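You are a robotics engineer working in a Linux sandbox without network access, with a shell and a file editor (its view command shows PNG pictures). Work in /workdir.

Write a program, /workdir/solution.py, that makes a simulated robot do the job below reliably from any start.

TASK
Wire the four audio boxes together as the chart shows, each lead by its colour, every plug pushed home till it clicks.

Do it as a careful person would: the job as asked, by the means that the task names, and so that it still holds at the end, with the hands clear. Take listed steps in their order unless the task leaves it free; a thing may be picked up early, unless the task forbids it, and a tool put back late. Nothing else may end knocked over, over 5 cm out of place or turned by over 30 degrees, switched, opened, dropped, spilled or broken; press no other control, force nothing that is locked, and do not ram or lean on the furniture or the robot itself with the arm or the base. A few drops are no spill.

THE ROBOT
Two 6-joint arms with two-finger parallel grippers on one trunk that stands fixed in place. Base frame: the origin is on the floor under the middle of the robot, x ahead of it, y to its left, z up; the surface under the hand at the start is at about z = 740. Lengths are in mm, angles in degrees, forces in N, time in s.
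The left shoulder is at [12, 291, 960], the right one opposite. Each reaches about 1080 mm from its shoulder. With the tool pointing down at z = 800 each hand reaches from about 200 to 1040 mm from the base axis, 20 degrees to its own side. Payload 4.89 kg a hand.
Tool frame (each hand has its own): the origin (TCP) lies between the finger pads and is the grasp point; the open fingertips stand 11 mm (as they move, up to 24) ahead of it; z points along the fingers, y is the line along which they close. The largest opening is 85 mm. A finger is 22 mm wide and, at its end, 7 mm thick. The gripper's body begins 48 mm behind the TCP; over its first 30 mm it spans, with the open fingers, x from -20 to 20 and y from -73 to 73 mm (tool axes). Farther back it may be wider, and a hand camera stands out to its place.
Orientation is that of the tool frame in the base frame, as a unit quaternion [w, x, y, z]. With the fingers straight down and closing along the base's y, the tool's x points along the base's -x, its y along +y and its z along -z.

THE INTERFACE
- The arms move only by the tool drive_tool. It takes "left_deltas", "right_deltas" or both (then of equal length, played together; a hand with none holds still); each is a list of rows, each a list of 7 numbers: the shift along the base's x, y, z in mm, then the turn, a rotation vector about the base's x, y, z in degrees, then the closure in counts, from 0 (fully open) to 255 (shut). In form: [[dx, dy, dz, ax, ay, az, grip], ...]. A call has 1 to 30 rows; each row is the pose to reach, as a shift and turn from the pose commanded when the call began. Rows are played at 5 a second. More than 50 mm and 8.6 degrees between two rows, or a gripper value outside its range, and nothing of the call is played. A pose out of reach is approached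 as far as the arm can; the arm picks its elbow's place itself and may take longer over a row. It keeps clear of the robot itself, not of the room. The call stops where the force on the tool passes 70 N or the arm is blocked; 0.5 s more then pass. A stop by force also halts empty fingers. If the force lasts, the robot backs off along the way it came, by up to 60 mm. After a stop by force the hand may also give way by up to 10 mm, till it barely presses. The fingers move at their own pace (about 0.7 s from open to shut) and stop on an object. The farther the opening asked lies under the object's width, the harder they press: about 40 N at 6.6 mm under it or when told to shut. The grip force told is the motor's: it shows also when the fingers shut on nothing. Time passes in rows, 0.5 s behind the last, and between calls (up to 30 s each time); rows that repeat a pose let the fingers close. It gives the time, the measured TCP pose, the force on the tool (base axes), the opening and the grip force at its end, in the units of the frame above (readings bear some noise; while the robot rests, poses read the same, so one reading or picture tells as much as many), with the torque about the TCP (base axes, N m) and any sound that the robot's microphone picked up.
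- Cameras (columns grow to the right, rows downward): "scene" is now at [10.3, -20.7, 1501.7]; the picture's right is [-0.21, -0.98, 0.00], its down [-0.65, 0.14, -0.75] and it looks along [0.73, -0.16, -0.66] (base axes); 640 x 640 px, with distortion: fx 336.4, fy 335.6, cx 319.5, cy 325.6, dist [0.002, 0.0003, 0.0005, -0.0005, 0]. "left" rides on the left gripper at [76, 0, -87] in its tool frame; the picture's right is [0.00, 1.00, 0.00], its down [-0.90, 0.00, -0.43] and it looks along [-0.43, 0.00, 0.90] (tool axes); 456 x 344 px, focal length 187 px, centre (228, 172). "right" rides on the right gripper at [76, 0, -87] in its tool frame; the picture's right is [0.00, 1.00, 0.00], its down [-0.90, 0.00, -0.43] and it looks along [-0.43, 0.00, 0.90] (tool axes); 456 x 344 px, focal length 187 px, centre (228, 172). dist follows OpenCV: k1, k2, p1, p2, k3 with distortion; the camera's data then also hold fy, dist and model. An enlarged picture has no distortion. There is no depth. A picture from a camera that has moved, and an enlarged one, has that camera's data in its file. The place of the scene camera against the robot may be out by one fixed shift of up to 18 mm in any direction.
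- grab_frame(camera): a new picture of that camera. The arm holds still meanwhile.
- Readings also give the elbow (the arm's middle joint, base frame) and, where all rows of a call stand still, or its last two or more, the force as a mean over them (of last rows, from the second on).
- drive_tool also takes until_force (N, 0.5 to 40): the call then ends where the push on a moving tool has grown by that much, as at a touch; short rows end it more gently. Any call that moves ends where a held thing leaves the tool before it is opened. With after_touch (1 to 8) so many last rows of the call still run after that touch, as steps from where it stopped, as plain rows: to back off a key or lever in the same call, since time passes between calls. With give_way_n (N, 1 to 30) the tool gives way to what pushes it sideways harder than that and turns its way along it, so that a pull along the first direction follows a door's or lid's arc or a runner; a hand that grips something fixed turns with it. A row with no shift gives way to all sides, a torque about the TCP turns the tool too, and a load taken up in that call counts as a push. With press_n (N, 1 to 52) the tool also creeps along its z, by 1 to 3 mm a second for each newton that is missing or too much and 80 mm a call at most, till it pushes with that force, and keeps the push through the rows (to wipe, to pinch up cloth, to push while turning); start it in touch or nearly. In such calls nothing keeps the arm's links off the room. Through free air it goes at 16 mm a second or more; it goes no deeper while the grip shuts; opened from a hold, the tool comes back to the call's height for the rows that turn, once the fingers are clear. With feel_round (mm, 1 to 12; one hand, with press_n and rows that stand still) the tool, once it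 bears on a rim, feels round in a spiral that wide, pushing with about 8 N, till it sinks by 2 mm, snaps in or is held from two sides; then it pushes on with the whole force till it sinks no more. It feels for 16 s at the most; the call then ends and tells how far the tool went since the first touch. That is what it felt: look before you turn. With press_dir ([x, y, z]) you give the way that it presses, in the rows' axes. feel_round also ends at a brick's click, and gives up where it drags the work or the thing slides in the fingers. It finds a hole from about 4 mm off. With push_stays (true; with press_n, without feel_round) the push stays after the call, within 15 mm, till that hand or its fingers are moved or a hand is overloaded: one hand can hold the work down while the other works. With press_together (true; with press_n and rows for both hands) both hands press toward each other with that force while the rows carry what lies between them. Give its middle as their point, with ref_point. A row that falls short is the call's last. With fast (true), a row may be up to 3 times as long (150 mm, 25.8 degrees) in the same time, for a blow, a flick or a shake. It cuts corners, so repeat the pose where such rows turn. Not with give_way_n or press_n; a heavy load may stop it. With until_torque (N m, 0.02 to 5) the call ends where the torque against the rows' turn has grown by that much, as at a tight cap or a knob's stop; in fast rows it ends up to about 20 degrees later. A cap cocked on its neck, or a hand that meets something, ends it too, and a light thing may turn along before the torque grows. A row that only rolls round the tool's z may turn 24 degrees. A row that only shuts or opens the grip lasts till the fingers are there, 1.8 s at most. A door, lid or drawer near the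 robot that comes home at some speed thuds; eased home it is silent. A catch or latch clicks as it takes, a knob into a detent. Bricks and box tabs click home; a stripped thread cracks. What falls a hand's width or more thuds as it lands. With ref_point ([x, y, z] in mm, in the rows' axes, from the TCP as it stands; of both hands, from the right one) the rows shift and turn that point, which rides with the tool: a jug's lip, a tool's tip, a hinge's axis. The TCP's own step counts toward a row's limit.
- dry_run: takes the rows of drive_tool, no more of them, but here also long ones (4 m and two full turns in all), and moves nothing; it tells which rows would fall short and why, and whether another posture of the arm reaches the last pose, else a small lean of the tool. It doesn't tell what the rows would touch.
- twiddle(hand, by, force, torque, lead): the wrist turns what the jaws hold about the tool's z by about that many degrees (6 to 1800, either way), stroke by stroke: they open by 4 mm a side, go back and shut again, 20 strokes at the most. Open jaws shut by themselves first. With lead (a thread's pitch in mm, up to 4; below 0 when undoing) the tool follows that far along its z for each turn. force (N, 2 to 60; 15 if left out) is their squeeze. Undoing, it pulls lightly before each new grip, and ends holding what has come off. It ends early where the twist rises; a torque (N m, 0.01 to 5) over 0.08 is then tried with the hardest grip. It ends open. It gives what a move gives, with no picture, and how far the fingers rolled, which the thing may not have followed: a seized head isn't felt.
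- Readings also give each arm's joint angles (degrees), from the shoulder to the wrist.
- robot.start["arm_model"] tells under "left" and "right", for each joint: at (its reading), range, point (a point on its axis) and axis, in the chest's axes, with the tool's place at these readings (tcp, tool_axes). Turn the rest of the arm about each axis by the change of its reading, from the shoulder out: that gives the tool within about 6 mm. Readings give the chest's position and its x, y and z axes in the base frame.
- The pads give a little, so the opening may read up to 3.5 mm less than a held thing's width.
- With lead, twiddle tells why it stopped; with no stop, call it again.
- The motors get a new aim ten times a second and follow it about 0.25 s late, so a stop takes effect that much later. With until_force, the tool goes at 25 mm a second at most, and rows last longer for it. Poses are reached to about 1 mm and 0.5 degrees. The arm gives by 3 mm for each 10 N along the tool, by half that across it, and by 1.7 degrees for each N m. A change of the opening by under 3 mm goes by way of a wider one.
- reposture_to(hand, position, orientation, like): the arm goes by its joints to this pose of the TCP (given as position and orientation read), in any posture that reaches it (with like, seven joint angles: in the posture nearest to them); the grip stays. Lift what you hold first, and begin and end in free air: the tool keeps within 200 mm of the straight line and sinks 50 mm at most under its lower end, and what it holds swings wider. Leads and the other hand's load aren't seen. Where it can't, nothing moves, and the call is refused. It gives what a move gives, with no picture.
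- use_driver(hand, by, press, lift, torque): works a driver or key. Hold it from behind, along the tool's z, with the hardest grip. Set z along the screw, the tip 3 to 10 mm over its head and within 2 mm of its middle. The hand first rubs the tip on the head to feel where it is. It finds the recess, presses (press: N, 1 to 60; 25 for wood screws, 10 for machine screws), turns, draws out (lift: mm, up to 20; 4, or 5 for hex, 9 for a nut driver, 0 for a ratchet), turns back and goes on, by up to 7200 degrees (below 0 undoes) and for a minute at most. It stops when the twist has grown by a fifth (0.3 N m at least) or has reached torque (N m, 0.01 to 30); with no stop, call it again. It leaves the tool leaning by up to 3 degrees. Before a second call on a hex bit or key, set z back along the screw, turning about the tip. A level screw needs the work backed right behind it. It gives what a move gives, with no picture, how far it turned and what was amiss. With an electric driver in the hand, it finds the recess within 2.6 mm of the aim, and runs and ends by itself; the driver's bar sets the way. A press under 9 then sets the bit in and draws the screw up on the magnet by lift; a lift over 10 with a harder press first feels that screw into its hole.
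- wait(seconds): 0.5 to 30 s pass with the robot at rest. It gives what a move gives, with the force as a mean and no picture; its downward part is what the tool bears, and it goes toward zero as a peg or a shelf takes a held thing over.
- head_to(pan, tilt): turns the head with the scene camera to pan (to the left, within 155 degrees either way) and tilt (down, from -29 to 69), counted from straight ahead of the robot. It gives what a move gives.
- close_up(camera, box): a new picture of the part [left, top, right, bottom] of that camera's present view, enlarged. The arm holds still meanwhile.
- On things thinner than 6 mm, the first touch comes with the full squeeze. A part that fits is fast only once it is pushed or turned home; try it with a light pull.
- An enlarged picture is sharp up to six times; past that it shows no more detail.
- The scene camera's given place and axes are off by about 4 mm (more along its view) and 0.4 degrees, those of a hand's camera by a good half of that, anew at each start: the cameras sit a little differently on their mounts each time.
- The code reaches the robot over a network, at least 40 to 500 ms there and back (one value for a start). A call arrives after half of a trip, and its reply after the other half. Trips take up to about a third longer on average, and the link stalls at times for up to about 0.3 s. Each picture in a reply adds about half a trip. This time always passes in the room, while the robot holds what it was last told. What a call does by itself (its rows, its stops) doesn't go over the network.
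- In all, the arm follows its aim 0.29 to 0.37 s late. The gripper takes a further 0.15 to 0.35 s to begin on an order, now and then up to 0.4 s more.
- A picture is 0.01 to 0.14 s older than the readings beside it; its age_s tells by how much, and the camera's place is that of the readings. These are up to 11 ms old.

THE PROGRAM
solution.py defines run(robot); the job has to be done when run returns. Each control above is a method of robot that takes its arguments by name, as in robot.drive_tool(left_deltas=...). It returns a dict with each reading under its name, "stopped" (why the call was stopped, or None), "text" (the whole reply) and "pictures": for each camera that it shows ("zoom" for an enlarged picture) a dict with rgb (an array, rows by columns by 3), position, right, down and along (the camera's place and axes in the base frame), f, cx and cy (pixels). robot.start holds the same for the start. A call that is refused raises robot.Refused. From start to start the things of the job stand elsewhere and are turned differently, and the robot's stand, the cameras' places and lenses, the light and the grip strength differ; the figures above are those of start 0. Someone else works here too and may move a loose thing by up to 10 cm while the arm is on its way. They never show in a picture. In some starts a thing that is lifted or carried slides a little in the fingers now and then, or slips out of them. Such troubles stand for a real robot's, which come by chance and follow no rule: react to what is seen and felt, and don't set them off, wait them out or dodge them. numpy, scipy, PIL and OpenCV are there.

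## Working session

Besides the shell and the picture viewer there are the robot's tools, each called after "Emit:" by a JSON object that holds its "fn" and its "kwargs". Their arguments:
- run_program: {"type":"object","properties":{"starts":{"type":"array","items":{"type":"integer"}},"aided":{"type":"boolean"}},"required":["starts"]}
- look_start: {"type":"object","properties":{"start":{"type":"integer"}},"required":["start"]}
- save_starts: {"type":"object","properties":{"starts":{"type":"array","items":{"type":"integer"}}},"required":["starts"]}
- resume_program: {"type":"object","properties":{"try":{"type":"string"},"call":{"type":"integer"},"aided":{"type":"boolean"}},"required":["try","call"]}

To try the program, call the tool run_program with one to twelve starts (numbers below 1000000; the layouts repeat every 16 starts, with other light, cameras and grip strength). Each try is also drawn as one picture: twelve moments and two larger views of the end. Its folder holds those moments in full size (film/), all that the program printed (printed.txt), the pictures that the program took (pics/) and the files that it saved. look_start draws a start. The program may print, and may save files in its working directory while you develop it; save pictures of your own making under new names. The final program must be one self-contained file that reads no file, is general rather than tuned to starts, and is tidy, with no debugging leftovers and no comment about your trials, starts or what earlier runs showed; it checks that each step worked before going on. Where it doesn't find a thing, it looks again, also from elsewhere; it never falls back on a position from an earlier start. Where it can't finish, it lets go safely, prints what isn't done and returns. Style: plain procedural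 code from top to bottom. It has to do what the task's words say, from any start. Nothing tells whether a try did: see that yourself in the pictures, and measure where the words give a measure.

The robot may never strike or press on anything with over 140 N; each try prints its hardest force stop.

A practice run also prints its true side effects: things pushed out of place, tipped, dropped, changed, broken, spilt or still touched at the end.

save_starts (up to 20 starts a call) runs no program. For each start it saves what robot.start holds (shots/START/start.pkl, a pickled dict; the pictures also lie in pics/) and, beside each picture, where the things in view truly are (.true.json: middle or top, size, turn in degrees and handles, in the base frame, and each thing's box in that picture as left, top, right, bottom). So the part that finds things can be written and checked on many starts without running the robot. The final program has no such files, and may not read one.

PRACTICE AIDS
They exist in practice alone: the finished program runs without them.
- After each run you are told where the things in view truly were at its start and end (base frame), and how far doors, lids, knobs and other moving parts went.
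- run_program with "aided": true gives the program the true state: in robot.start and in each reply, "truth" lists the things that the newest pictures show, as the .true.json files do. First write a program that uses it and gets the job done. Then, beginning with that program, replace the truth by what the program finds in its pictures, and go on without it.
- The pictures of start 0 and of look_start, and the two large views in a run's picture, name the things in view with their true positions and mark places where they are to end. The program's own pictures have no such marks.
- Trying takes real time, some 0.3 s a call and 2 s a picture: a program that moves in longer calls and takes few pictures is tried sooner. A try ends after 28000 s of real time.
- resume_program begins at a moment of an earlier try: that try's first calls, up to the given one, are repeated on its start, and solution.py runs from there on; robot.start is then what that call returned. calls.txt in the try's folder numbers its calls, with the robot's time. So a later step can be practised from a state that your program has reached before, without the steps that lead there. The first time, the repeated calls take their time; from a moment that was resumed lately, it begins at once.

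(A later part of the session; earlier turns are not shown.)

```bash
cd /workdir && ls && cat build.sh && wc -l p_*.py solution.py && cat p_head.py p_dbg.py p_geo.py
```

```text
base0.py
build.sh
dev.py
ed.py
lg.sh
mont.py
p_act.py
p_arm.py
p_box.py
p_dbg.py
p_exp.py
p_geo.py
p_head.py
p_plan.py
p_plug.py
p_see.py
pics
pics.py
rings16.pkl
rp.py
runs
shots
solution.py
start0
sz
t1.py
t10.py
t11.py
t12.py
t2.py
t3.py
t4.py
t5.py
t6.py
t7.py
t8.py
t9.py
v
#!/bin/bash
cd /workdir
if [ "$1" = final ]; then
  cat p_head.py p_geo.py p_box.py p_plug.py p_arm.py p_see.py p_act.py p_plan.py | grep -v '# dbg' > solution.py
else
  cat p_head.py p_dbg.py p_geo.py p_box.py p_plug.py p_arm.py p_see.py p_act.py p_plan.py > solution.py
fi
python -m pyflakes solution.py 2>/dev/null || python -c "import solution"
   329 p_act.py
   117 p_arm.py
   151 p_box.py
    21 p_dbg.py
    31 p_exp.py
    65 p_geo.py
    40 p_head.py
   218 p_plan.py
   234 p_plug.py
   221 p_see.py
  1396 solution.py
  2823 total
"""Wires the converter, tone control, headphone amp and battery together, one plug at a time.

The head camera finds the boxes and the loose plugs. A hand camera measures each plug before it is
gripped and again in the fingers, and the plug is pushed into its socket until it is heard to click.
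Lengths are in mm, angles in degrees, forces in N.
"""
import itertools

import cv2
import numpy as np
from scipy import ndimage
from scipy.optimize import least_squares
from scipy.spatial.transform import Rotation

# The boxes with their sockets' colours from left to right, and the pairs of sockets that the chart joins.
BOXES = {"converter": ("white", "red"), "tone control": ("white", "red", "white", "red", "yellow"),
         "headphone amp": ("white", "red", "yellow"), "battery": ("yellow", "yellow")}
WIRING = [(("converter", 0), ("tone control", 0)), (("converter", 1), ("tone control", 1)),
          (("tone control", 2), ("headphone amp", 0)), (("tone control", 3), ("headphone amp", 1)),
          (("tone control", 4), ("battery", 0)), (("headphone amp", 2), ("battery", 1))]
SOCKET_STEP, SOCKET_HEIGHT, RING_RADIUS = 36.0, 26.0, 9.25
BOX_HEIGHT, BOX_DEPTH, BOX_MARGIN = 53.0, 100.0, 34.0

# A plug's measures; places along its axis count from the middle of its body.
PLUGS = {"white": {"radius": 7.0, "pin": 30.0, "cord": 295.0},
         "red": {"radius": 7.0, "pin": 30.0, "cord": 295.0},
         "yellow": {"radius": 6.0, "pin": 9.5, "cord": 360.0}}
COLOURS = list(PLUGS)
BODY_FRONT, BODY_RIM, PLUG_TAIL = 15.0, -12.5, -23.0
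RELIEF = (-14.5, 3.9, -23.0, 2.7)

# The robot.
UP = np.array([0.0, 0.0, 1.0])
TABLE_HEIGHT = 740.0
PARKED = {"right": np.array([430.0, -620.0, 1100.0]), "left": np.array([480.0, 380.0, 1100.0])}
FINGERTIP, FINGER_HALF = 24.4, 11.0
HAND_CAMERA = np.array([76.0, 0.0, -87.0])
SNAG = 3.5


LOG = []
def say(job, *words, quiet=False):
    with np.printoptions(suppress=True, linewidth=200):
        line = "%4.0f " % job["now"]["clock"] + " ".join(str(w) for w in words)
    line = line.replace("array", "").replace("np.float64", "").replace("np.int64", "")
    with open("log.txt", "a") as f:
        f.write(line + "\n")
def finish_log():
    pass


SHOTS = [0]
def note(job, view, camera):
    import pickle
    SHOTS[0] += 1
    keep = {k: job[k] for k in ("table", "mounts", "casts", "boxes", "seated", "bystanders", "troubles", "row") if k in job}
    keep["now"] = {k: v for k, v in job["now"].items() if k not in ("pictures", "arm_model")}
    with open("states.pkl", "ab") as f:
        pickle.dump((SHOTS[0], camera, {k: v for k, v in view.items() if k != "rgb"}, keep), f)


# ---------------------------------------------------------------- geometry and pictures

def unit(v):
    return np.asarray(v, float) / np.linalg.norm(v)


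def heading(yaw):
    """The level unit vector at this angle (degrees) from the base's x."""
    return np.array([np.cos(np.radians(yaw)), np.sin(np.radians(yaw)), 0.0])


def yaw_of(v):
    return float(np.degrees(np.arctan2(v[1], v[0])))


def wrap(angle):
    return (angle + 180.0) % 360.0 - 180.0


def turn(axis, degrees):
    return Rotation.from_rotvec(unit(axis) * np.radians(degrees)).as_matrix()


def tool_axes(yaw, pitch, roll=0.0):
    """Tool axes with the fingers down, leaning ahead along yaw by pitch, rolled about that heading."""
    return turn(UP, yaw) @ turn([1, 0, 0], roll) @ turn([0, 1, 0], -pitch) @ np.diag([-1.0, 1.0, -1.0])


def as_view(picture):
    """A picture with its camera: place p and axes R (columns: right, down, along)."""
    axes = np.column_stack([picture["right"], picture["down"], picture["along"]])
    return {"rgb": np.asarray(picture["rgb"], np.float32), "p": np.array(picture["position"], float),
            "R": Rotation.from_matrix(axes).as_matrix(), "f": picture["f"], "fy": picture.get("fy", picture["f"]),
            "cx": picture["cx"], "cy": picture["cy"], "dist": picture.get("dist")}


def project(view, points):
    q = (np.asarray(points, float) - view["p"]) @ view["R"]
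    depth = np.maximum(q[..., 2], 1.0)
    x, y = q[..., 0] / depth, q[..., 1] / depth
    if view["dist"] is not None:
        k1, k2, p1, p2, k3 = view["dist"]
        r2 = np.minimum(x * x + y * y, 4.0)
        gain = 1 + r2 * (k1 + r2 * (k2 + r2 * k3))
        x, y = x * gain + 2 * p1 * x * y + p2 * (r2 + 2 * x * x), y * gain + p1 * (r2 + 2 * y * y) + 2 * p2 * x * y
    return np.stack([view["cx"] + view["f"] * x, view["cy"] + view["fy"] * y], -1)


def in_view(view, points, margin=0.0):
    uv = project(view, points)
    rows, columns = view["rgb"].shape[:2]
    return (uv[..., 0] > margin) & (uv[..., 0] < columns - margin) & (uv[..., 1] > margin) & (uv[..., 1] < rows - margin)


def sample(view, points, image=None):
    """The picture's values (or those of an image made from it) where these points show."""
    uv = (project(view, points) - 0.5).astype(np.float32)
    image = view["rgb"] if image is None else image
    count = uv[..., 0].size
    flat = np.zeros((-(-count // 1000) * 1000, 2), np.float32)
    flat[:count] = uv.reshape(-1, 2)
    values = cv2.remap(image, flat.reshape(-1, 1000, 2), None, cv2.INTER_LINEAR, borderMode=cv2.BORDER_CONSTANT)
    return values.reshape(len(flat), -1)[:count].reshape(uv.shape[:-1] + image.shape[2:])
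```

```bash
cd /workdir && cat p_box.py p_plug.py
```

```text
# ---------------------------------------------------------------- boxes and sockets

def socket_places(name, pose, height):
    """The middles of a box's sockets, left to right. A pose is x, y and the heading into the box."""
    count = len(BOXES[name])
    steps = (np.arange(count) - (count - 1) / 2) * SOCKET_STEP
    return np.array([pose[0], pose[1], height]) + steps[:, None] * heading(pose[2] - 90)


def paint_of(rgb):
    """Tells white, red and yellow paint apart."""
    green, blue = rgb[..., 1] / (rgb[..., 0] + 1), rgb[..., 2] / (rgb[..., 0] + 1)
    return np.where(green < 0.52, "red", np.where(blue < 0.58 * green, "yellow", "white"))


def ring_scores(view, points, yaw):
    """For each colour, how well a socket's ring shows round each of these points (0 to 1)."""
    bright = np.log(view["rgb"][..., 0] + 8)
    side = heading(yaw - 90)
    scores = {colour: 0.0 for colour in PLUGS}
    paints = paint_of(view["rgb"])
    masks = np.dstack([cv2.dilate((paints == colour).astype(np.uint8), np.ones((2, 2))) for colour in PLUGS])
    masks = masks.astype(np.float32)
    for angle in np.radians(np.arange(0, 360, 30)):
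        out = np.cos(angle) * side + np.sin(angle) * UP
        inner, band, outer = (sample(view, points + r * out, bright) for r in (6.0, RING_RADIUS, 12.5))
        contrast = np.clip(band - np.maximum(inner, outer), 0.0, 0.45) / (0.45 * 12)
        painted = sample(view, points + RING_RADIUS * out, masks)
        for k, colour in enumerate(PLUGS):
            scores[colour] = scores[colour] + contrast * painted[..., k]
    return scores


def search_box(view, name, guess, height, reach, swing, taken=()):
    """The pose near a guess at which the box's rings show best, and their mean score.
    taken: the places of other boxes' sockets."""
    count = len(BOXES[name])
    span = int(reach + count * SOCKET_STEP / 2)
    depth = int(reach + count * SOCKET_STEP / 2 * np.sin(np.radians(swing))) + 1
    across, ahead = np.meshgrid(np.arange(-span, span + 1.0), np.arange(-depth, depth + 1.0))
    grid = np.array([guess[0], guess[1], height]) + across[..., None] * heading(guess[2] - 90) \
        + ahead[..., None] * heading(guess[2])
    scores = ring_scores(view, grid, guess[2])
    for place in taken:
        for colour in scores:
            scores[colour][np.linalg.norm(grid - place, axis=2) < 20] = 0
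    near = (np.abs(across) <= reach) & (np.abs(ahead) <= reach)
    best = (-1.0, guess)
    for angle in sorted(np.arange(-swing, swing + 0.1, 1.0), key=abs):
        total = 0.0
        for k, colour in enumerate(BOXES[name]):
            step = (k - (count - 1) / 2) * SOCKET_STEP
            shift = np.float32([[1, 0, -step * np.cos(np.radians(angle))], [0, 1, -step * np.sin(np.radians(angle))]])
            total = total + cv2.warpAffine(np.float32(scores[colour]), shift, across.shape[::-1])
        total = cv2.GaussianBlur(total, (0, 0), 0.7) * near / count
        spot = np.unravel_index(total.argmax(), total.shape)
        if total[spot] > best[0]:
            best = (float(total[spot]), np.array([grid[spot][0], grid[spot][1], guess[2] + angle]))
    return best[1], best[0]


def ring_rays(view, name, pose, height):
    """Rays (camera axes) through the middle line of the painted rings, and the socket that each belongs to."""
    angles = np.radians(np.arange(0, 360, 10))
    out = np.cos(angles)[:, None] * heading(pose[2] - 90) + np.sin(angles)[:, None] * UP
    radii = np.arange(5.2, 13.35, 0.1)
    rays, owners = [], []
    for k, middle in enumerate(socket_places(name, pose, height)):
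        points = middle + out[:, None] * radii[:, None]
        colours = sample(view, points)
        for direction, line, seen in zip(out, colours, in_view(view, points, 2).all(1)):
            level = line[:, 0]
            peak = int(ndimage.uniform_filter1d(level, 21).argmax())
            if not seen or not 18 <= peak <= len(radii) - 19 or paint_of(line[peak]) != BOXES[name][k]:
                continue
            top, low_in, low_out = level[peak - 5:peak + 6].mean(), level[:peak].min(), level[peak:].min()
            if top + 8 < 1.4 * (max(low_in, low_out) + 8):
                continue
            edges = []
            for way, low in ((-1, low_in), (1, low_out)):
                run = level[peak::way] - (top + low) / 2
                i = int(np.argmax(run < 0))
                if i > 0:
                    edges.append(radii[peak] + way * 0.1 * (i - 1 + run[i - 1] / (run[i - 1] - run[i])))
            if len(edges) == 2 and 1.7 < edges[1] - edges[0] < 3.7:
                rays.append((middle + direction * np.mean(edges) - view["p"]) @ view["R"])
                owners.append(k)
    return np.reshape(rays, (-1, 3)), np.array(owners, int)


def ring_misfit(place, axes, rays, owners, name, pose, height):
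    """How far (mm, on the box's front) each ray passes from its ring's middle line."""
    middles = socket_places(name, pose, height)[owners]
    normal, directions = heading(pose[2]), rays @ axes.T
    hits = place + directions * (((middles - place) @ normal) / (directions @ normal))[:, None]
    return np.linalg.norm(hits - middles, axis=1) - RING_RADIUS


def fit_box(view, name, pose, height):
    """Refines a box's pose in one picture. Also gives, for each socket, the share of its ring that agrees."""
    start, agreed = np.array(pose, float), np.zeros(len(BOXES[name]))
    for _ in range(3):
        rays, owners = ring_rays(view, name, pose, height)
        if len(rays) < 12:
            return start, agreed * 0

        def misfit(x):
            return np.r_[ring_misfit(view["p"], view["R"], rays, owners, name, x, height), [0.05, 0.05, 0.4] * (x - start)]

        fit = least_squares(misfit, pose, loss="soft_l1", f_scale=0.15)
        pose = fit.x
        agreed = np.bincount(owners[np.abs(fit.fun[:len(rays)]) < 0.5], minlength=len(agreed)) / 36
    return pose, agreed


def white_cast(view, name, pose, height):
    """The camera's colour cast (log ratios red/green and green/blue), read off a box's white rings."""
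    rays, owners = ring_rays(view, name, pose, height)
    white = np.array(BOXES[name])[owners] == "white"
    logs = np.log(sample(view, view["p"] + rays[white] @ view["R"].T) + 4)
    return np.median(logs[:, :2] - logs[:, 1:], axis=0) - 0.055


def fit_mount(sightings, boxes, height, shift, slack):
    """Fits a camera's error on its mount to the rings that it saw, with the boxes' poses and the sockets'
    height. shift (mm) tells how far the camera may be off, slack how far the height and the boxes may be."""
    names = sorted({name for _, name, _, _ in sightings})
    start = np.concatenate([np.zeros(6), [height]] + [boxes[name] for name in names])
    spread = np.r_[[0.4] * 3, [shift] * 3, slack[0], [slack[1]] * (len(start) - 7)]

    def misfit(x):
        poses, errors = dict(zip(names, x[7:].reshape(-1, 3))), []
        for view, name, rays, owners in sightings:
            camera = corrected(view, x[:6])
            errors.append(ring_misfit(camera["p"], camera["R"], rays, owners, name, poses[name], x[6]))
        return np.concatenate(errors)

    def weighed(x):
        errors = misfit(x)
        return np.r_[errors / (1 + (errors / 0.3) ** 2) ** 0.25, 0.4 * (x - start) / spread]

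    x = least_squares(weighed, start, x_scale=np.minimum(spread, 1.0)).x
    return x[:6], x[6], dict(zip(names, x[7:].reshape(-1, 3))), float(np.median(np.abs(misfit(x))))


def corrected(view, mount):
    """The view with the camera's error on its mount (turn in degrees, shift in mm, camera axes) taken out."""
    return dict(view, R=view["R"] @ Rotation.from_rotvec(mount[:3], degrees=True).as_matrix(),
                p=view["p"] + view["R"] @ mount[3:])


# ---------------------------------------------------------------- plugs and cords

def ramp(value, low, high):
    return np.clip((value - low) / (high - low), 0.0, 1.0)


def paint_layers(view):
    """Soft masks of the picture, judged against the wood nearby: white, red, yellow, black, and any grey."""
    if "layers" not in view:
        logs = np.log(cv2.GaussianBlur(view["rgb"], (0, 0), 0.6) + 4)
        warm, gold = logs[..., 0] - logs[..., 1] - view["cast"][0], logs[..., 1] - logs[..., 2] - view["cast"][1]
        bright = logs[..., 1] > max(np.log(50), np.percentile(logs[..., 1], 85) - 0.6)
        wooden = (bright & (warm + gold > 0.14) & (warm < 0.4) & (gold < 0.6)).astype(np.float32)
        weight = cv2.blur(wooden, (71, 71)) + 0.02

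        def nearby(image):
            usual = np.median(image[wooden > 0] if wooden.any() else image)
            return (cv2.blur(np.float32(image * wooden), (71, 71)) + 0.02 * usual) / weight

        level = logs[..., 1] - nearby(logs[..., 1])
        tint = (warm + gold) / np.clip(nearby(warm + gold), 0.18, 0.4)
        grey = ramp(tint, 0.6, 0.35) * ramp(warm + gold, -0.4, -0.25)
        view["layers"] = np.dstack([
            grey * ramp(level, -0.45, -0.2),
            ramp(warm - 0.5 * np.maximum(gold - 0.2, 0), 0.4, 0.7) * ramp(level + warm, -1.0, -0.7),
            ramp(gold - nearby(gold), 0.25, 0.5) * ramp(warm, 0.5, 0.35) * ramp(level, -0.9, -0.6),
            ramp(level + np.maximum(warm, 0), -0.6, -1.0),
            grey]).astype(np.float32)
    return view["layers"]


def paints_at(view, points):
    return sample(view, points, paint_layers(view))


def merged(views, corner, yaw, size):
    """Joins pictures from one eye into a picture of the table as from above, the later ones over the earlier.
    It begins at a corner, has the heading yaw upward and spans size (mm)."""
    eye, scale = views[0]["p"], 1.5
    axes = np.column_stack([heading(yaw - 90), -heading(yaw), -UP])
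    offset = (corner - eye) @ axes
    right, down = np.meshgrid(*[(np.arange(int(side * scale)) + 0.5) / scale for side in size])
    points = corner + right[..., None] * axes[:, 0] + down[..., None] * axes[:, 1]
    layers = np.zeros(right.shape + (5,), np.float32)
    for view in views:
        seen = in_view(view, points, 2)
        layers[seen] = paints_at(view, points[seen])
    return {"rgb": layers, "layers": layers, "p": eye, "R": axes, "f": scale * offset[2], "fy": scale * offset[2],
            "cx": -scale * offset[0], "cy": -scale * offset[1], "dist": None}


def without(view, plug, cord):
    """The view with one plug and its cord wiped out, so that only other things are left."""
    own, radius = COLOURS.index(plug["colour"]), PLUGS[plug["colour"]]["radius"]
    layers = paint_layers(view).copy()
    side = unit(np.cross(UP, plug["axis"]))
    angles = np.radians(np.arange(0, 360, 15))[:, None]
    ring = np.cos(angles) * side + np.sin(angles) * np.cross(plug["axis"], side)
    tip = BODY_FRONT + PLUGS[plug["colour"]]["pin"]
    for ends, width, wiped in (((BODY_RIM - 3.5, BODY_FRONT + 1), radius + 1.3, [own, 3]),
                               ((PLUG_TAIL - 2, BODY_RIM), 5.2, [own, 3]), ((BODY_FRONT, tip + 2), 4.6, [0, 3])):
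        points = np.vstack([plug["at"] + end * plug["axis"] + width * ring for end in ends])
        mask = np.zeros(layers.shape[:2], np.uint8)
        cv2.fillConvexPoly(mask, cv2.convexHull(project(view, points).astype(np.int32)), 1)
        layers[..., wiped] *= 1 - mask[..., None]
    thickness = int(7.5 * view["f"] / ((cord[0] - view["p"]) @ view["R"][:, 2]))
    mask = cv2.polylines(np.zeros_like(mask), [project(view, cord).astype(np.int32)], False, 1, thickness)
    layers[..., [own, 3]] *= 1 - mask[..., None]
    return dict(view, layers=layers)


def plug_scores(view, colour, middles, yaws):
    """How well a level plug fits the pictures for each middle and heading (about 2 at best)."""
    radius, own = PLUGS[colour]["radius"], COLOURS.index(colour)
    sight = unit(view["p"] - middles.mean(0))
    axes = np.array([heading(yaw) for yaw in yaws])
    sides = np.cross(axes, sight)
    sides /= np.linalg.norm(sides, axis=1)[:, None]
    fronts = np.cross(sides, axes)

    def mean(along, across, lift):
        spots = np.array([(a, b) for a in along for b in across])
        offsets = spots[:, 0, None] * axes[:, None] + spots[:, 1, None] * sides[:, None] + lift * fronts[:, None]
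        return paints_at(view, middles[:, None, None] + offsets).mean(2)

    body = mean((-11, -6, 0, 6, 11), (2 - radius, 0, radius - 2), 2.0)[..., own]
    flanks = mean((-9, 0, 9), (-radius - 3, radius + 3), 0.0)[..., own]
    relief = mean((-18, -20, -21.5), (-1, 1), 2.0)[..., 3]
    cord = mean((-27, -30), (0,), 0.0)[..., own]
    pin = mean((21, 23), (-1, 1), 1.0)
    shoulders = mean((21, 24), (-radius, radius), 0.0)[..., own]
    metal = pin[..., 4] - (0 if colour == "white" else pin[..., own])
    return body * (1.0 + 0.7 * relief + 0.15 * cord + 0.2 * metal) - 0.4 * flanks - 0.3 * shoulders


def best_plug(view, colour, near, reach, yaws):
    """The plug that fits best within reach of a place: its colour, middle, axis and score."""
    for step, span in ((2.0, reach), (0.7, 2.1)):
        dx, dy = np.meshgrid(*[np.arange(-span, span + 0.01, step)] * 2)
        middles = near + np.column_stack([dx.ravel(), dy.ravel(), np.zeros(dx.size)])
        scores = plug_scores(view, colour, middles, yaws)
        i, j = np.unravel_index(scores.argmax(), scores.shape)
        near, yaws, yaw = middles[i], yaws[j] + np.arange(-8, 8.1, 2), yaws[j]
    return {"colour": colour, "at": near, "axis": heading(yaw), "score": float(scores.max())}


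def find_plugs(view, grid, allowed, table):
    """The plugs that lie on a millimetre grid of table points."""
    disc = cv2.getStructuringElement(cv2.MORPH_ELLIPSE, (11, 11)).astype(np.float32)
    paints = paints_at(view, grid * [1, 1, 0] + (table + 6.5) * UP)
    on_wood = cv2.blur(paints.max(2), (51, 51)) < 0.72
    plugs = []
    for own, colour in enumerate(COLOURS):
        points = grid * [1, 1, 0] + (table + PLUGS[colour]["radius"]) * UP
        solid = cv2.filter2D(np.ascontiguousarray(paints[..., own]), -1, disc / disc.sum())
        sparse = cv2.blur(solid, (51, 51)) < 0.45
        solid = np.where(allowed & sparse & on_wood & (solid > 0.7), cv2.GaussianBlur(solid, (0, 0), 4), 0)
        for _ in range(20):
            spot = np.unravel_index(solid.argmax(), solid.shape)
            if solid[spot] == 0:
                break
            plug = best_plug(view, colour, points[spot], 10, np.arange(0, 360, 10.0))
            cv2.circle(solid, spot[::-1], 9, 0, -1)
            if plug["score"] > 1.25:
                plugs.append(plug)
                offsets = points - plug["at"]
                solid[(np.abs(offsets @ plug["axis"]) < 18) & (np.abs(offsets @ np.cross(UP, plug["axis"])) < 9)] = 0
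    return plugs


def cord_costs(view, start, ends, table):
    """Follows the cord from one plug; for each of the other plugs, how badly it fits as the far end."""
    colour, step = start["colour"], 4.0
    own, length = COLOURS.index(colour), PLUGS[colour]["cord"]
    eye = view["p"]

    def flat_tail(plug):
        line = plug["at"] + np.outer([PLUG_TAIL, PLUG_TAIL - 10], plug["axis"])
        line = eye + (line - eye) * ((table + 4 - eye[2]) / (line[:, 2] - eye[2]))[:, None]
        return line[0], np.radians(yaw_of(line[1] - line[0]))

    place, angle = flat_tail(start)
    places, angles, costs = place[None], np.array([angle]), np.zeros(1)
    tails = [flat_tail(plug) for plug in ends]
    best = np.full(len(ends), 99.0)
    bends = np.radians([-27, -17, -9, -4, 0, 4, 9, 17, 27])
    for count in range(1, int((length + 50) / step)):
        angles = (angles[:, None] + bends).ravel()
        moves = step * np.column_stack([np.cos(angles), np.sin(angles), np.zeros(len(angles))])
        places = np.repeat(places, len(bends), 0) + moves
        paints = paints_at(view, places[:, None] - moves[:, None] * np.array([0, 0.5])[:, None]).mean(1)
        missing = np.clip(1 - 1.4 * paints[:, own] - 0.6 * np.delete(paints[:, :3], own, 1).max(1), 0, 1)
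        costs = (costs[:, None] + 2.0 * bends ** 2).ravel() + missing
        order = np.argsort(costs)
        cells = np.round(np.column_stack([places[order, :2] / 2, np.degrees(angles[order]) % 360 / 12]))
        keep = order[np.sort(np.unique(cells @ [1e6, 1e2, 1], return_index=True)[1])[:500]]
        places, angles, costs = places[keep], angles[keep], costs[keep]
        for k, (tail, way) in enumerate(tails):
            miss = np.linalg.norm(places - tail, axis=1) / 4 + 3 * (1 + np.cos(angles - way))
            best[k] = min(best[k], (costs + miss).min() + max(abs(count * step - length) - 25, 0) / 4)
    return best


def outline_circles(colour):
    """A plug's outline as seen from behind, as circles round its axis. For each: its place along the axis,
    its radius, the outline's normal there (degrees from the axis in the picture) and the layer inside."""
    radius, own = PLUGS[colour]["radius"], COLOURS.index(colour)
    front = [(BODY_FRONT - 0.5, radius - 0.1, angle, own) for angle in (3, 9, 16, 24, 33, 43, 54)]
    flank = [(along, radius, 88, own) for along in np.linspace(BODY_RIM, BODY_FRONT - 2, 7)]
    rear = [(BODY_RIM, radius, angle, own) for angle in (97, 104, 111, 118)]
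    relief = [(RELIEF[0], RELIEF[1], angle, 3) for angle in (6, 20, 40, 65)]
    cone = [(RELIEF[0] + t * (RELIEF[2] - RELIEF[0]), RELIEF[1] + t * (RELIEF[3] - RELIEF[1]), 98, 3)
            for t in (0.4, 0.65, 0.9)]
    half = np.array(front + flank + rear + relief + cone)
    return np.vstack([half, half * [1, 1, -1, 1]])


def outline_pixels(view, plug, circles, normals):
    """The outermost pixel of each circle along its normal."""
    side = unit(np.cross(UP, plug["axis"]))
    angles = np.radians(np.arange(0, 360, 3))[:, None]
    out = np.cos(angles) * side + np.sin(angles) * np.cross(plug["axis"], side)
    pixels = project(view, plug["at"] + circles[:, 0, None, None] * plug["axis"] + circles[:, 1, None, None] * out)
    return pixels[np.arange(len(circles)), (pixels * normals[:, None]).sum(2).argmax(1)]


def outline_edges(view, plug, circles, reach):
    """The picture's edges within reach (mm) of a plug's outline: pixels, outward normals, which were found."""
    ahead = np.diff(project(view, [plug["at"], plug["at"] + plug["axis"]]), axis=0)[0]
    angles = np.radians(yaw_of(ahead) + circles[:, 2])
    normals = np.column_stack([np.cos(angles), np.sin(angles)])
    pixels = outline_pixels(view, plug, circles, normals)
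    scale = view["f"] / ((plug["at"] - view["p"]) @ view["R"][:, 2])
    depths = np.arange(-reach - 1.2, reach + 1.21, 0.05)
    lines = (pixels[:, None] + normals[:, None] * (depths * scale)[:, None] - 0.5).astype(np.float32)
    shades = cv2.remap(cv2.GaussianBlur(view["rgb"], (0, 0), 0.7), lines, None, cv2.INTER_CUBIC)
    paint = cv2.remap(paint_layers(view), lines, None, cv2.INTER_LINEAR)
    paint = ndimage.uniform_filter1d(paint[np.arange(len(circles)), :, circles[:, 3].astype(int)], 15, axis=1)
    slope = np.linalg.norm(shades[:, 28:-20] - shades[:, 20:-28], axis=2)
    slope = ndimage.gaussian_filter1d(slope, 1.5, axis=1)
    strength = slope * (0.15 + paint[:, 8:-40]) * (1.3 - paint[:, 40:-8])
    strength[slope < ndimage.maximum_filter1d(slope, 7, axis=1)] = 0
    strength[:, [0, -1]] = 0
    found = pixels + normals * (depths[24:-24][strength.argmax(1)] * scale)[:, None]
    return found, normals, (strength.max(1) > 5) / scale


def fit_plug(view, guess, trust, held=False):
    """Fits a plug's outline to a picture. trust: the guess's spread ahead, sideways, up (mm) and in
    heading and tilt (degrees). Gives the plug, with the share of its outline that agrees as "fit"."""
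    side = unit(np.cross(UP, guess["axis"]))
    frame = np.array([guess["axis"], side, np.cross(guess["axis"], side)])
    circles = outline_circles(guess["colour"])
    if held:
        circles = circles[np.abs(circles[:, 2]) != 88]

    def posed(x):
        return dict(guess, at=guess["at"] + x[:3] @ frame, axis=unit(np.r_[1, np.tan(np.radians(x[3:]))] @ frame))

    x = np.zeros(5)
    for reach in (3.0, 1.8, 1.0, 0.6):
        found, normals, to_mm = outline_edges(view, posed(x), circles, reach)

        def misfit(y):
            return ((outline_pixels(view, posed(y), circles, normals) - found) * normals).sum(1) * to_mm

        def weighed(y):
            errors = misfit(y) / (0.3 * reach)
            return np.r_[np.sign(errors) * np.sqrt(np.log1p(errors ** 2)), y / trust]

        x = least_squares(weighed, x, max_nfev=25).x
    return dict(posed(x), fit=float(((to_mm > 0) & (np.abs(misfit(x)) < 0.3)).mean()))
```

```bash
cd /workdir && cat p_arm.py p_see.py
```

```text
# ---------------------------------------------------------------- arms

def pose_in(reply, hand):
    w, x, y, z = reply[hand + "_orientation"]
    return np.array(reply[hand + "_position"], float), Rotation.from_quat([x, y, z, w]).as_matrix()


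def pose_of(job, hand):
    return pose_in(job["now"], hand)


def poses_along(start, waypoints, step):
    """Poses a row apart on straight lines through the waypoints (place, axes and maybe a step of its own)."""
    poses = [start]
    for place, axes, *own_step in waypoints:
        last_place, last_axes = poses[-1]
        swing = Rotation.from_matrix(axes @ last_axes.T).as_rotvec()
        count = int(max(np.linalg.norm(place - last_place) / min(own_step + [step]),
                        np.degrees(np.linalg.norm(swing)) / 8)) + 1
        for share in np.arange(1, count + 1) / count:
            poses.append((last_place + share * (place - last_place),
                          Rotation.from_rotvec(share * swing).as_matrix() @ last_axes))
    return poses[1:]


def as_rows(start, poses, grip):
    return [(place - start[0]).tolist() + Rotation.from_matrix(axes @ start[1].T).as_rotvec(degrees=True).tolist()
            + [grip] for place, axes in poses]


def drive(job, hand, waypoints, step=48.0, opening=None, rest=1, **options):
    """Moves a hand through the waypoints. Tells whether it went all the way."""
    if opening is not None:
        job["grip"][hand] = round(255 * (1 - opening / 85))
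    start = pose_of(job, hand)
    poses = poses_along(start, waypoints, step)
    poses += poses[-1:] * rest
    for first in range(0, len(poses), 30):
        rows = as_rows(start, poses[first:first + 30], job["grip"][hand])
        job["now"] = job["robot"].drive_tool(**{hand + "_deltas": rows}, **options)
        job["clicked"] |= "snap" in job["now"]["text"] or "click" in str(job["now"].get("heard"))
        if job["now"]["stopped"]:
            say(job, "   stop:", job["now"]["stopped"][11:90], options)  # dbg
            return False
        start = poses[:first + 30][-1]
    return True


def nudge(job, hand, shift, **options):
    place, axes = pose_of(job, hand)
    return drive(job, hand, [(place + shift, axes)], **options)


def set_fingers(job, hand, opening):
    """Opens or shuts the fingers where the hand is, and gives the width that they come to."""
    nudge(job, hand, np.zeros(3), opening=opening, rest=2 if opening else 3)
    return job["now"][hand + "_grip_width"]


def overhead(job, place):
    """A pose high over the leads near a place, well clear of the boxes and the chart."""
    way = heading(row_yaw(job))
    place = place - way * max(110 - distance_out(job, place), 0)
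    return np.array([place[0], place[1], job["table"] + 230]), tool_axes(row_yaw(job), 20)


def park(job):
    """Takes the empty hands up and out of the head camera's way."""
    for hand, parked in PARKED.items():
        place, axes = pose_of(job, hand)
        if np.linalg.norm(place - parked) > 20:
            waypoints = [(parked, tool_axes(0, 0))]
            if job["boxes"] and place[2] < job["table"] + 220:
                lifted = place + UP * max(job["table"] + 110 - place[2], 0)
                waypoints = [(lifted, axes), overhead(job, place)] + waypoints
            drive(job, hand, waypoints, rest=0)


def stretch(job, hand, place, axes):
    """How far the arm's first wrist joint is from its shoulder at this pose; about 815 is a straight arm."""
    side = 1 if hand == "right" else -1
    base = np.add(job["robot"].start["chest position"], job["robot"].start["arm_model"][hand]["point"][0])
    wrist = place - 242 * axes[:, 2] - base
    across = heading(yaw_of(wrist) + 90 - side * np.degrees(np.arcsin(min(134 / np.hypot(*wrist[:2]), 1))))
    return float(np.linalg.norm(wrist - 100 * unit(np.cross(axes[:, 2], across)) - 134 * side * across))


def in_reach(job, hand, poses):
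    rows = as_rows(pose_of(job, hand), poses, job["grip"][hand])
    try:
        text = job["robot"].dry_run(**{hand + "_deltas": rows})["text"]
        "fall short" in text and say(job, "   refused", text[:170])  # dbg
        return "fall short" not in text
    except job["robot"].Refused:
        return False


def room_for_hand(job, place, axes, opening, own=None):
    """The least distance from the gripper and its camera to the table's boxes and seated plugs."""
    half = opening / 2
    profile = np.array([[FINGERTIP, 11, half + 7.5], [12, 11, half + 7.5], [4, 11, half + 14], [-6, 13, half + 19],
                        [-15, 16, half + 24], [-27, 16, half + 31], [-48, 20, half + 42], [-69, 20, 65]])
    points = [[a * x, b * y, z] for z, x, y in profile for a in (-1, 0, 1) for b in (-1, -0.7, 0.7, 1)]
    points += [HAND_CAMERA + [x, y, 12] for x in (-20, 20) for y in (-22, 22)]
    points = place + np.array(points) @ axes.T
    room = 99.0
    for name, pose in job["boxes"].items():
        local = (points - [pose[0], pose[1], job["table"]]) @ turn(UP, pose[2]) - [BOX_DEPTH / 2, 0, 0]
        size = [BOX_DEPTH / 2, (len(BOXES[name]) - 1) * SOCKET_STEP / 2 + BOX_MARGIN, BOX_HEIGHT]
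        room = min(room, (np.abs(local) - size).max(1).min())
    for socket in job["seated"] - {own}:
        middle, way = socket_pose(job, socket)
        nearest = middle - np.outer(np.clip((middle - points) @ way, 0, 2 * BODY_FRONT), way)
        room = min(room, np.linalg.norm(points - nearest, axis=1).min() - 7)
    return float(room)


# ---------------------------------------------------------------- looking round

def set_row(job):
    """Fixes the line of the boxes' fronts, from which places on the table are counted."""
    x, y, yaw = job["boxes"]["tone control"]
    job["row"] = (x, y, yaw + np.median([wrap(pose[2] - yaw) for pose in job["boxes"].values()]))


def row_yaw(job):
    return job["row"][2]


def row_point(job, right, out):
    """The table point so far to the right of the tone control's middle and so far in front of the row."""
    x, y, yaw = job["row"]
    return [x, y, job["table"]] + np.multiply.outer(right, heading(yaw - 90)) - np.multiply.outer(out, heading(yaw))


def distance_out(job, place):
    return (row_point(job, 0, 0) - place) @ heading(row_yaw(job))


def distance_right(job, place):
    return (place - row_point(job, 0, 0)) @ heading(row_yaw(job) - 90)


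def socket_pose(job, socket):
    """A socket's middle and the way into it."""
    name, number = socket
    pose = job["boxes"][name]
    return socket_places(name, pose, job["table"] + SOCKET_HEIGHT)[number], heading(pose[2])


def colour_of(socket):
    return BOXES[socket[0]][socket[1]]


def seated_plug(job, socket):
    middle, way = socket_pose(job, socket)
    return {"colour": colour_of(socket), "at": middle - BODY_FRONT * way, "axis": way}


def look(job, camera, middle, zoom):
    """An enlarged picture round a point, with the camera's error taken out as far as it is known."""
    lens, mount = job["lenses"][camera], job["mounts"].get(camera, np.zeros(6))
    if camera != "scene":
        place, axes = pose_of(job, camera)
        lens = dict(lens, p=place + axes @ lens["p"], R=axes @ lens["R"])
    whole = np.array(lens["rgb"].shape[1::-1])
    size = np.round(whole / zoom)
    corner = np.clip(np.round(project(corrected(lens, mount), middle) - size / 2), 0, whole - size)
    reply = job["robot"].close_up(camera=camera, box=[int(edge) for edge in np.r_[corner, corner + size]])
    view = dict(corrected(as_view(reply["pictures"]["zoom"]), mount), cast=job["casts"].get(camera))
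    note(job, view, camera)  # dbg
    return view


def row_guesses(view, table):
    """Poses that the tone control may have, from each blue box top that has a green one beside it."""
    x, y = np.meshgrid(np.arange(100, 1400, 4.0), np.arange(-1000, 1000, 4.0))
    grid = np.dstack([x, y, np.full_like(x, table + BOX_HEIGHT)])
    red, green, blue = np.log(cv2.GaussianBlur(sample(view, grid), (0, 0), 1.0) + 6).transpose(2, 0, 1)
    tops = []
    for mask in ((blue - red > 0.35) & (blue - green > 0.17), (green - red > 0.25) & (green - blue > -0.1)):
        labels, count = ndimage.label(ndimage.binary_opening(mask, iterations=2))
        tops.append([grid[labels == k].mean(0) for k in range(1, count + 1) if 250 < (labels == k).sum() < 2600])
    pairs = sorted(itertools.product(*tops), key=lambda pair: abs(np.linalg.norm(pair[1] - pair[0]) - 190))
    guesses = []
    for blue_top, green_top in pairs[:3]:
        yaw = yaw_of(green_top - blue_top) + 90
        guesses.append(np.r_[(blue_top - BOX_DEPTH / 2 * heading(yaw))[:2], wrap(yaw)])
    return guesses


def locate_box(job, view, name, guess, searches, needed=None):
    """Fits a box at a guess, trying the searches (reach, swing) in turn until enough of its rings agree.
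    Gives its pose and the share of each ring that agrees, or None."""
    height = job["table"] + SOCKET_HEIGHT
    taken = [place for other, pose in job["boxes"].items() if other != name
             for place in socket_places(other, pose, height)]
    needed = needed or sum(0.2 if (name, k) in job["seated"] else 0.45 for k in range(len(BOXES[name])))
    for reach, swing in searches:
        pose = search_box(view, name, guess, height, reach, swing, taken)[0] if reach else guess
        pose, agreed = fit_box(view, name, pose, height)
        if agreed.sum() >= needed:
            return pose, agreed
    return None


def find_boxes(job):
    """Finds the row of boxes with the head camera, turning the head where it must."""
    robot = job["robot"]
    pan, tilt = robot.start["head pan, tilt"]
    for aside in (0, -25, 25, -50, 50):
        if aside:
            robot.head_to(pan=pan + aside, tilt=tilt)
        job["lenses"]["scene"] = as_view(robot.grab_frame(camera="scene")["pictures"]["scene"])
        for guess in row_guesses(job["lenses"]["scene"], job["table"]):
            job["boxes"] = {}
            for name, right in (("tone control", 0), ("headphone amp", 190), ("converter", -180), ("battery", 330)):
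                guess = job["boxes"].get("tone control", guess)
                near = guess + right * heading(guess[2] - 90)
                view = look(job, "scene", np.r_[near[:2], job["table"] + SOCKET_HEIGHT], 5)
                found = locate_box(job, view, name, near, ((50, 18), (130, 35)))
                say(job, "box", name, near.round(), found and (found[0].round(1), found[1].round(1)))  # dbg
                if not found:
                    break
                job["boxes"][name] = found[0]
                if name == "tone control":
                    job["casts"]["scene"] = white_cast(view, name, found[0], job["table"] + SOCKET_HEIGHT)
            else:
                set_row(job)
                return True
    job["boxes"] = {}
    return False


def calibrate_hand(job, hand):
    """Looks at the rings from several sides to learn how a hand's camera sits on its mount.
    Gives the poses of the boxes that it measured, or None."""
    height = job["table"] + SOCKET_HEIGHT
    middle = (socket_pose(job, ("tone control", 4))[0] + socket_pose(job, ("headphone amp", 0))[0]) / 2
    sightings, boxes, casts, waypoints = [], {}, [], [overhead(job, middle)]
    for aside, pitch in ((0, 45), (35, 30), (15, 8), (-15, 12), (-35, 30)):
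        axes = tool_axes(row_yaw(job) + aside, pitch)
        for distance in range(170, 420, 10):
            place = middle - axes @ (HAND_CAMERA + distance * unit([-0.15, 0, 1]))
            if place[2] > job["table"] + 95 and stretch(job, hand, place, axes) < 795:
                break
        if not in_reach(job, hand, waypoints + [(place, axes)]):
            continue
        drive(job, hand, waypoints + [(place, axes)], opening=24, rest=2)
        waypoints = []
        view = look(job, hand, middle, max(distance / 160, 1.1))
        for name, guess in job["boxes"].items():
            if in_view(view, socket_places(name, guess, height), 15).sum() >= 2:
                pose = search_box(view, name, boxes.get(name, guess), height, 12 if name in boxes else 45, 6)[0]
                pose, agreed = fit_box(view, name, pose, height)
                if (agreed > 0.6).sum() >= 2 and agreed.sum() > 0.55 * len(agreed):
                    boxes[name] = pose
                    sightings.append((view, name, *ring_rays(view, name, pose, height)))
                    if any(share > 0.6 and colour == "white" for share, colour in zip(agreed, BOXES[name])):
                        casts.append(white_cast(view, name, pose, height))
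    if len({id(sighting[0]) for sighting in sightings}) < 3 or not casts:
        return None
    mount, fitted, poses, error = fit_mount(sightings, boxes, height, 2.5, (0.1 if job["mounts"] else 2.0, 5.0))
    say(job, "cal", hand, mount.round(2), round(fitted, 2), {n[:4]: p.round(1) for n, p in poses.items()}, round(error, 2), len(sightings), np.median(casts, 0).round(2))  # dbg
    if error > 0.3:
        return None
    job["mounts"][hand], job["casts"][hand], job["table"] = mount, np.median(casts, 0), fitted - SOCKET_HEIGHT
    return poses


def calibrate_head(job, measured):
    """Learns the head camera's error from boxes that a hand's camera has measured."""
    height, sightings = job["table"] + SOCKET_HEIGHT, []
    for name in measured:
        view = look(job, "scene", np.r_[job["boxes"][name][:2], height], 6)
        found = locate_box(job, view, name, job["boxes"][name], ((8, 3),))
        if found:
            sightings.append((view, name, *ring_rays(view, name, found[0], height)))
    if not sightings:
        return
    mount, _, _, error = fit_mount(sightings, measured, height, 10.0, (0.02, 0.02))
    say(job, "cal scene", mount.round(2), round(error, 2))  # dbg
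    if error > 0.5:
        return
    job["mounts"]["scene"] = mount
    shift = np.mean([measured[name] - job["boxes"][name] for name in measured], axis=0)
    job["boxes"] = {name: measured.get(name, pose + shift) for name, pose in job["boxes"].items()}
    set_row(job)


def loose_plugs(job, view):
    """The plugs that a picture shows on the table by the boxes."""
    grid = row_point(job, *np.meshgrid(np.arange(-350, 520.0), np.arange(-30, 320.0)))
    allowed = np.ones(grid.shape[:2], bool)
    for name, pose in job["boxes"].items():
        local = (grid - [pose[0], pose[1], 0]) @ turn(UP, pose[2])
        half = (len(BOXES[name]) - 1) * SOCKET_STEP / 2 + BOX_MARGIN
        allowed &= (local[..., 0] < -4) | (local[..., 0] > BOX_DEPTH) | (np.abs(local[..., 1]) > half)
    plugs = find_plugs(view, grid, allowed, job["table"])
    for socket in job["seated"]:
        seated = seated_plug(job, socket)
        sight = unit(seated["at"] - view["p"])
        plugs = [plug for plug in plugs if plug["colour"] != seated["colour"]
                 or np.linalg.norm(np.cross(plug["at"] - seated["at"], sight)) > 9]
    return likeliest(job, plugs)


def likeliest(job, plugs):
    """The best of these plugs, each once, and of each colour no more than are still loose."""
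    kept = []
    for plug in sorted(plugs, key=lambda p: -p["score"]):
        colours = [colour_of(socket) for socket in job["seated"]] + [other["colour"] for other in kept]
        if colours.count(plug["colour"]) < 4 and all(np.linalg.norm(plug["at"] - other["at"]) > 11 for other in kept
                                                     if other["colour"] == plug["colour"]):
            kept.append(plug)
    return kept


def survey(job):
    """Parks the hands and looks over the table: places the boxes anew, notes sockets that have come empty,
    and gives a picture of the table and the loose plugs."""
    park(job)
    views = [look(job, "scene", row_point(job, 80, 130), 2.8)]
    views += [look(job, "scene", row_point(job, right, 95), 5.5) for right in (-150, 80, 310)]
    for name, pose in job["boxes"].items():
        middle = np.r_[pose[:2], job["table"] + SOCKET_HEIGHT]
        view = min(views[1:], key=lambda v: abs(project(v, middle)[0] - v["rgb"].shape[1] / 2))
        found = locate_box(job, view, name, pose, ((0, 0), (30, 10)))
        if not found and any((name, k) not in job["seated"] for k in range(len(BOXES[name]))):
            found = locate_box(job, look(job, "scene", middle, 4.5), name, pose, ((30, 10), (130, 35)))
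        say(job, "  ", name[:4], found and ((found[0] - pose).round(1), found[1].round(1)), quiet=True)  # dbg
        if found:
            job["boxes"][name] = found[0]
            job["seated"] -= {(name, k) for k in np.flatnonzero(found[1] > 0.85)}
    view = merged(views, row_point(job, -400, -60), row_yaw(job), (970, 430))
    return view, loose_plugs(job, view)
```

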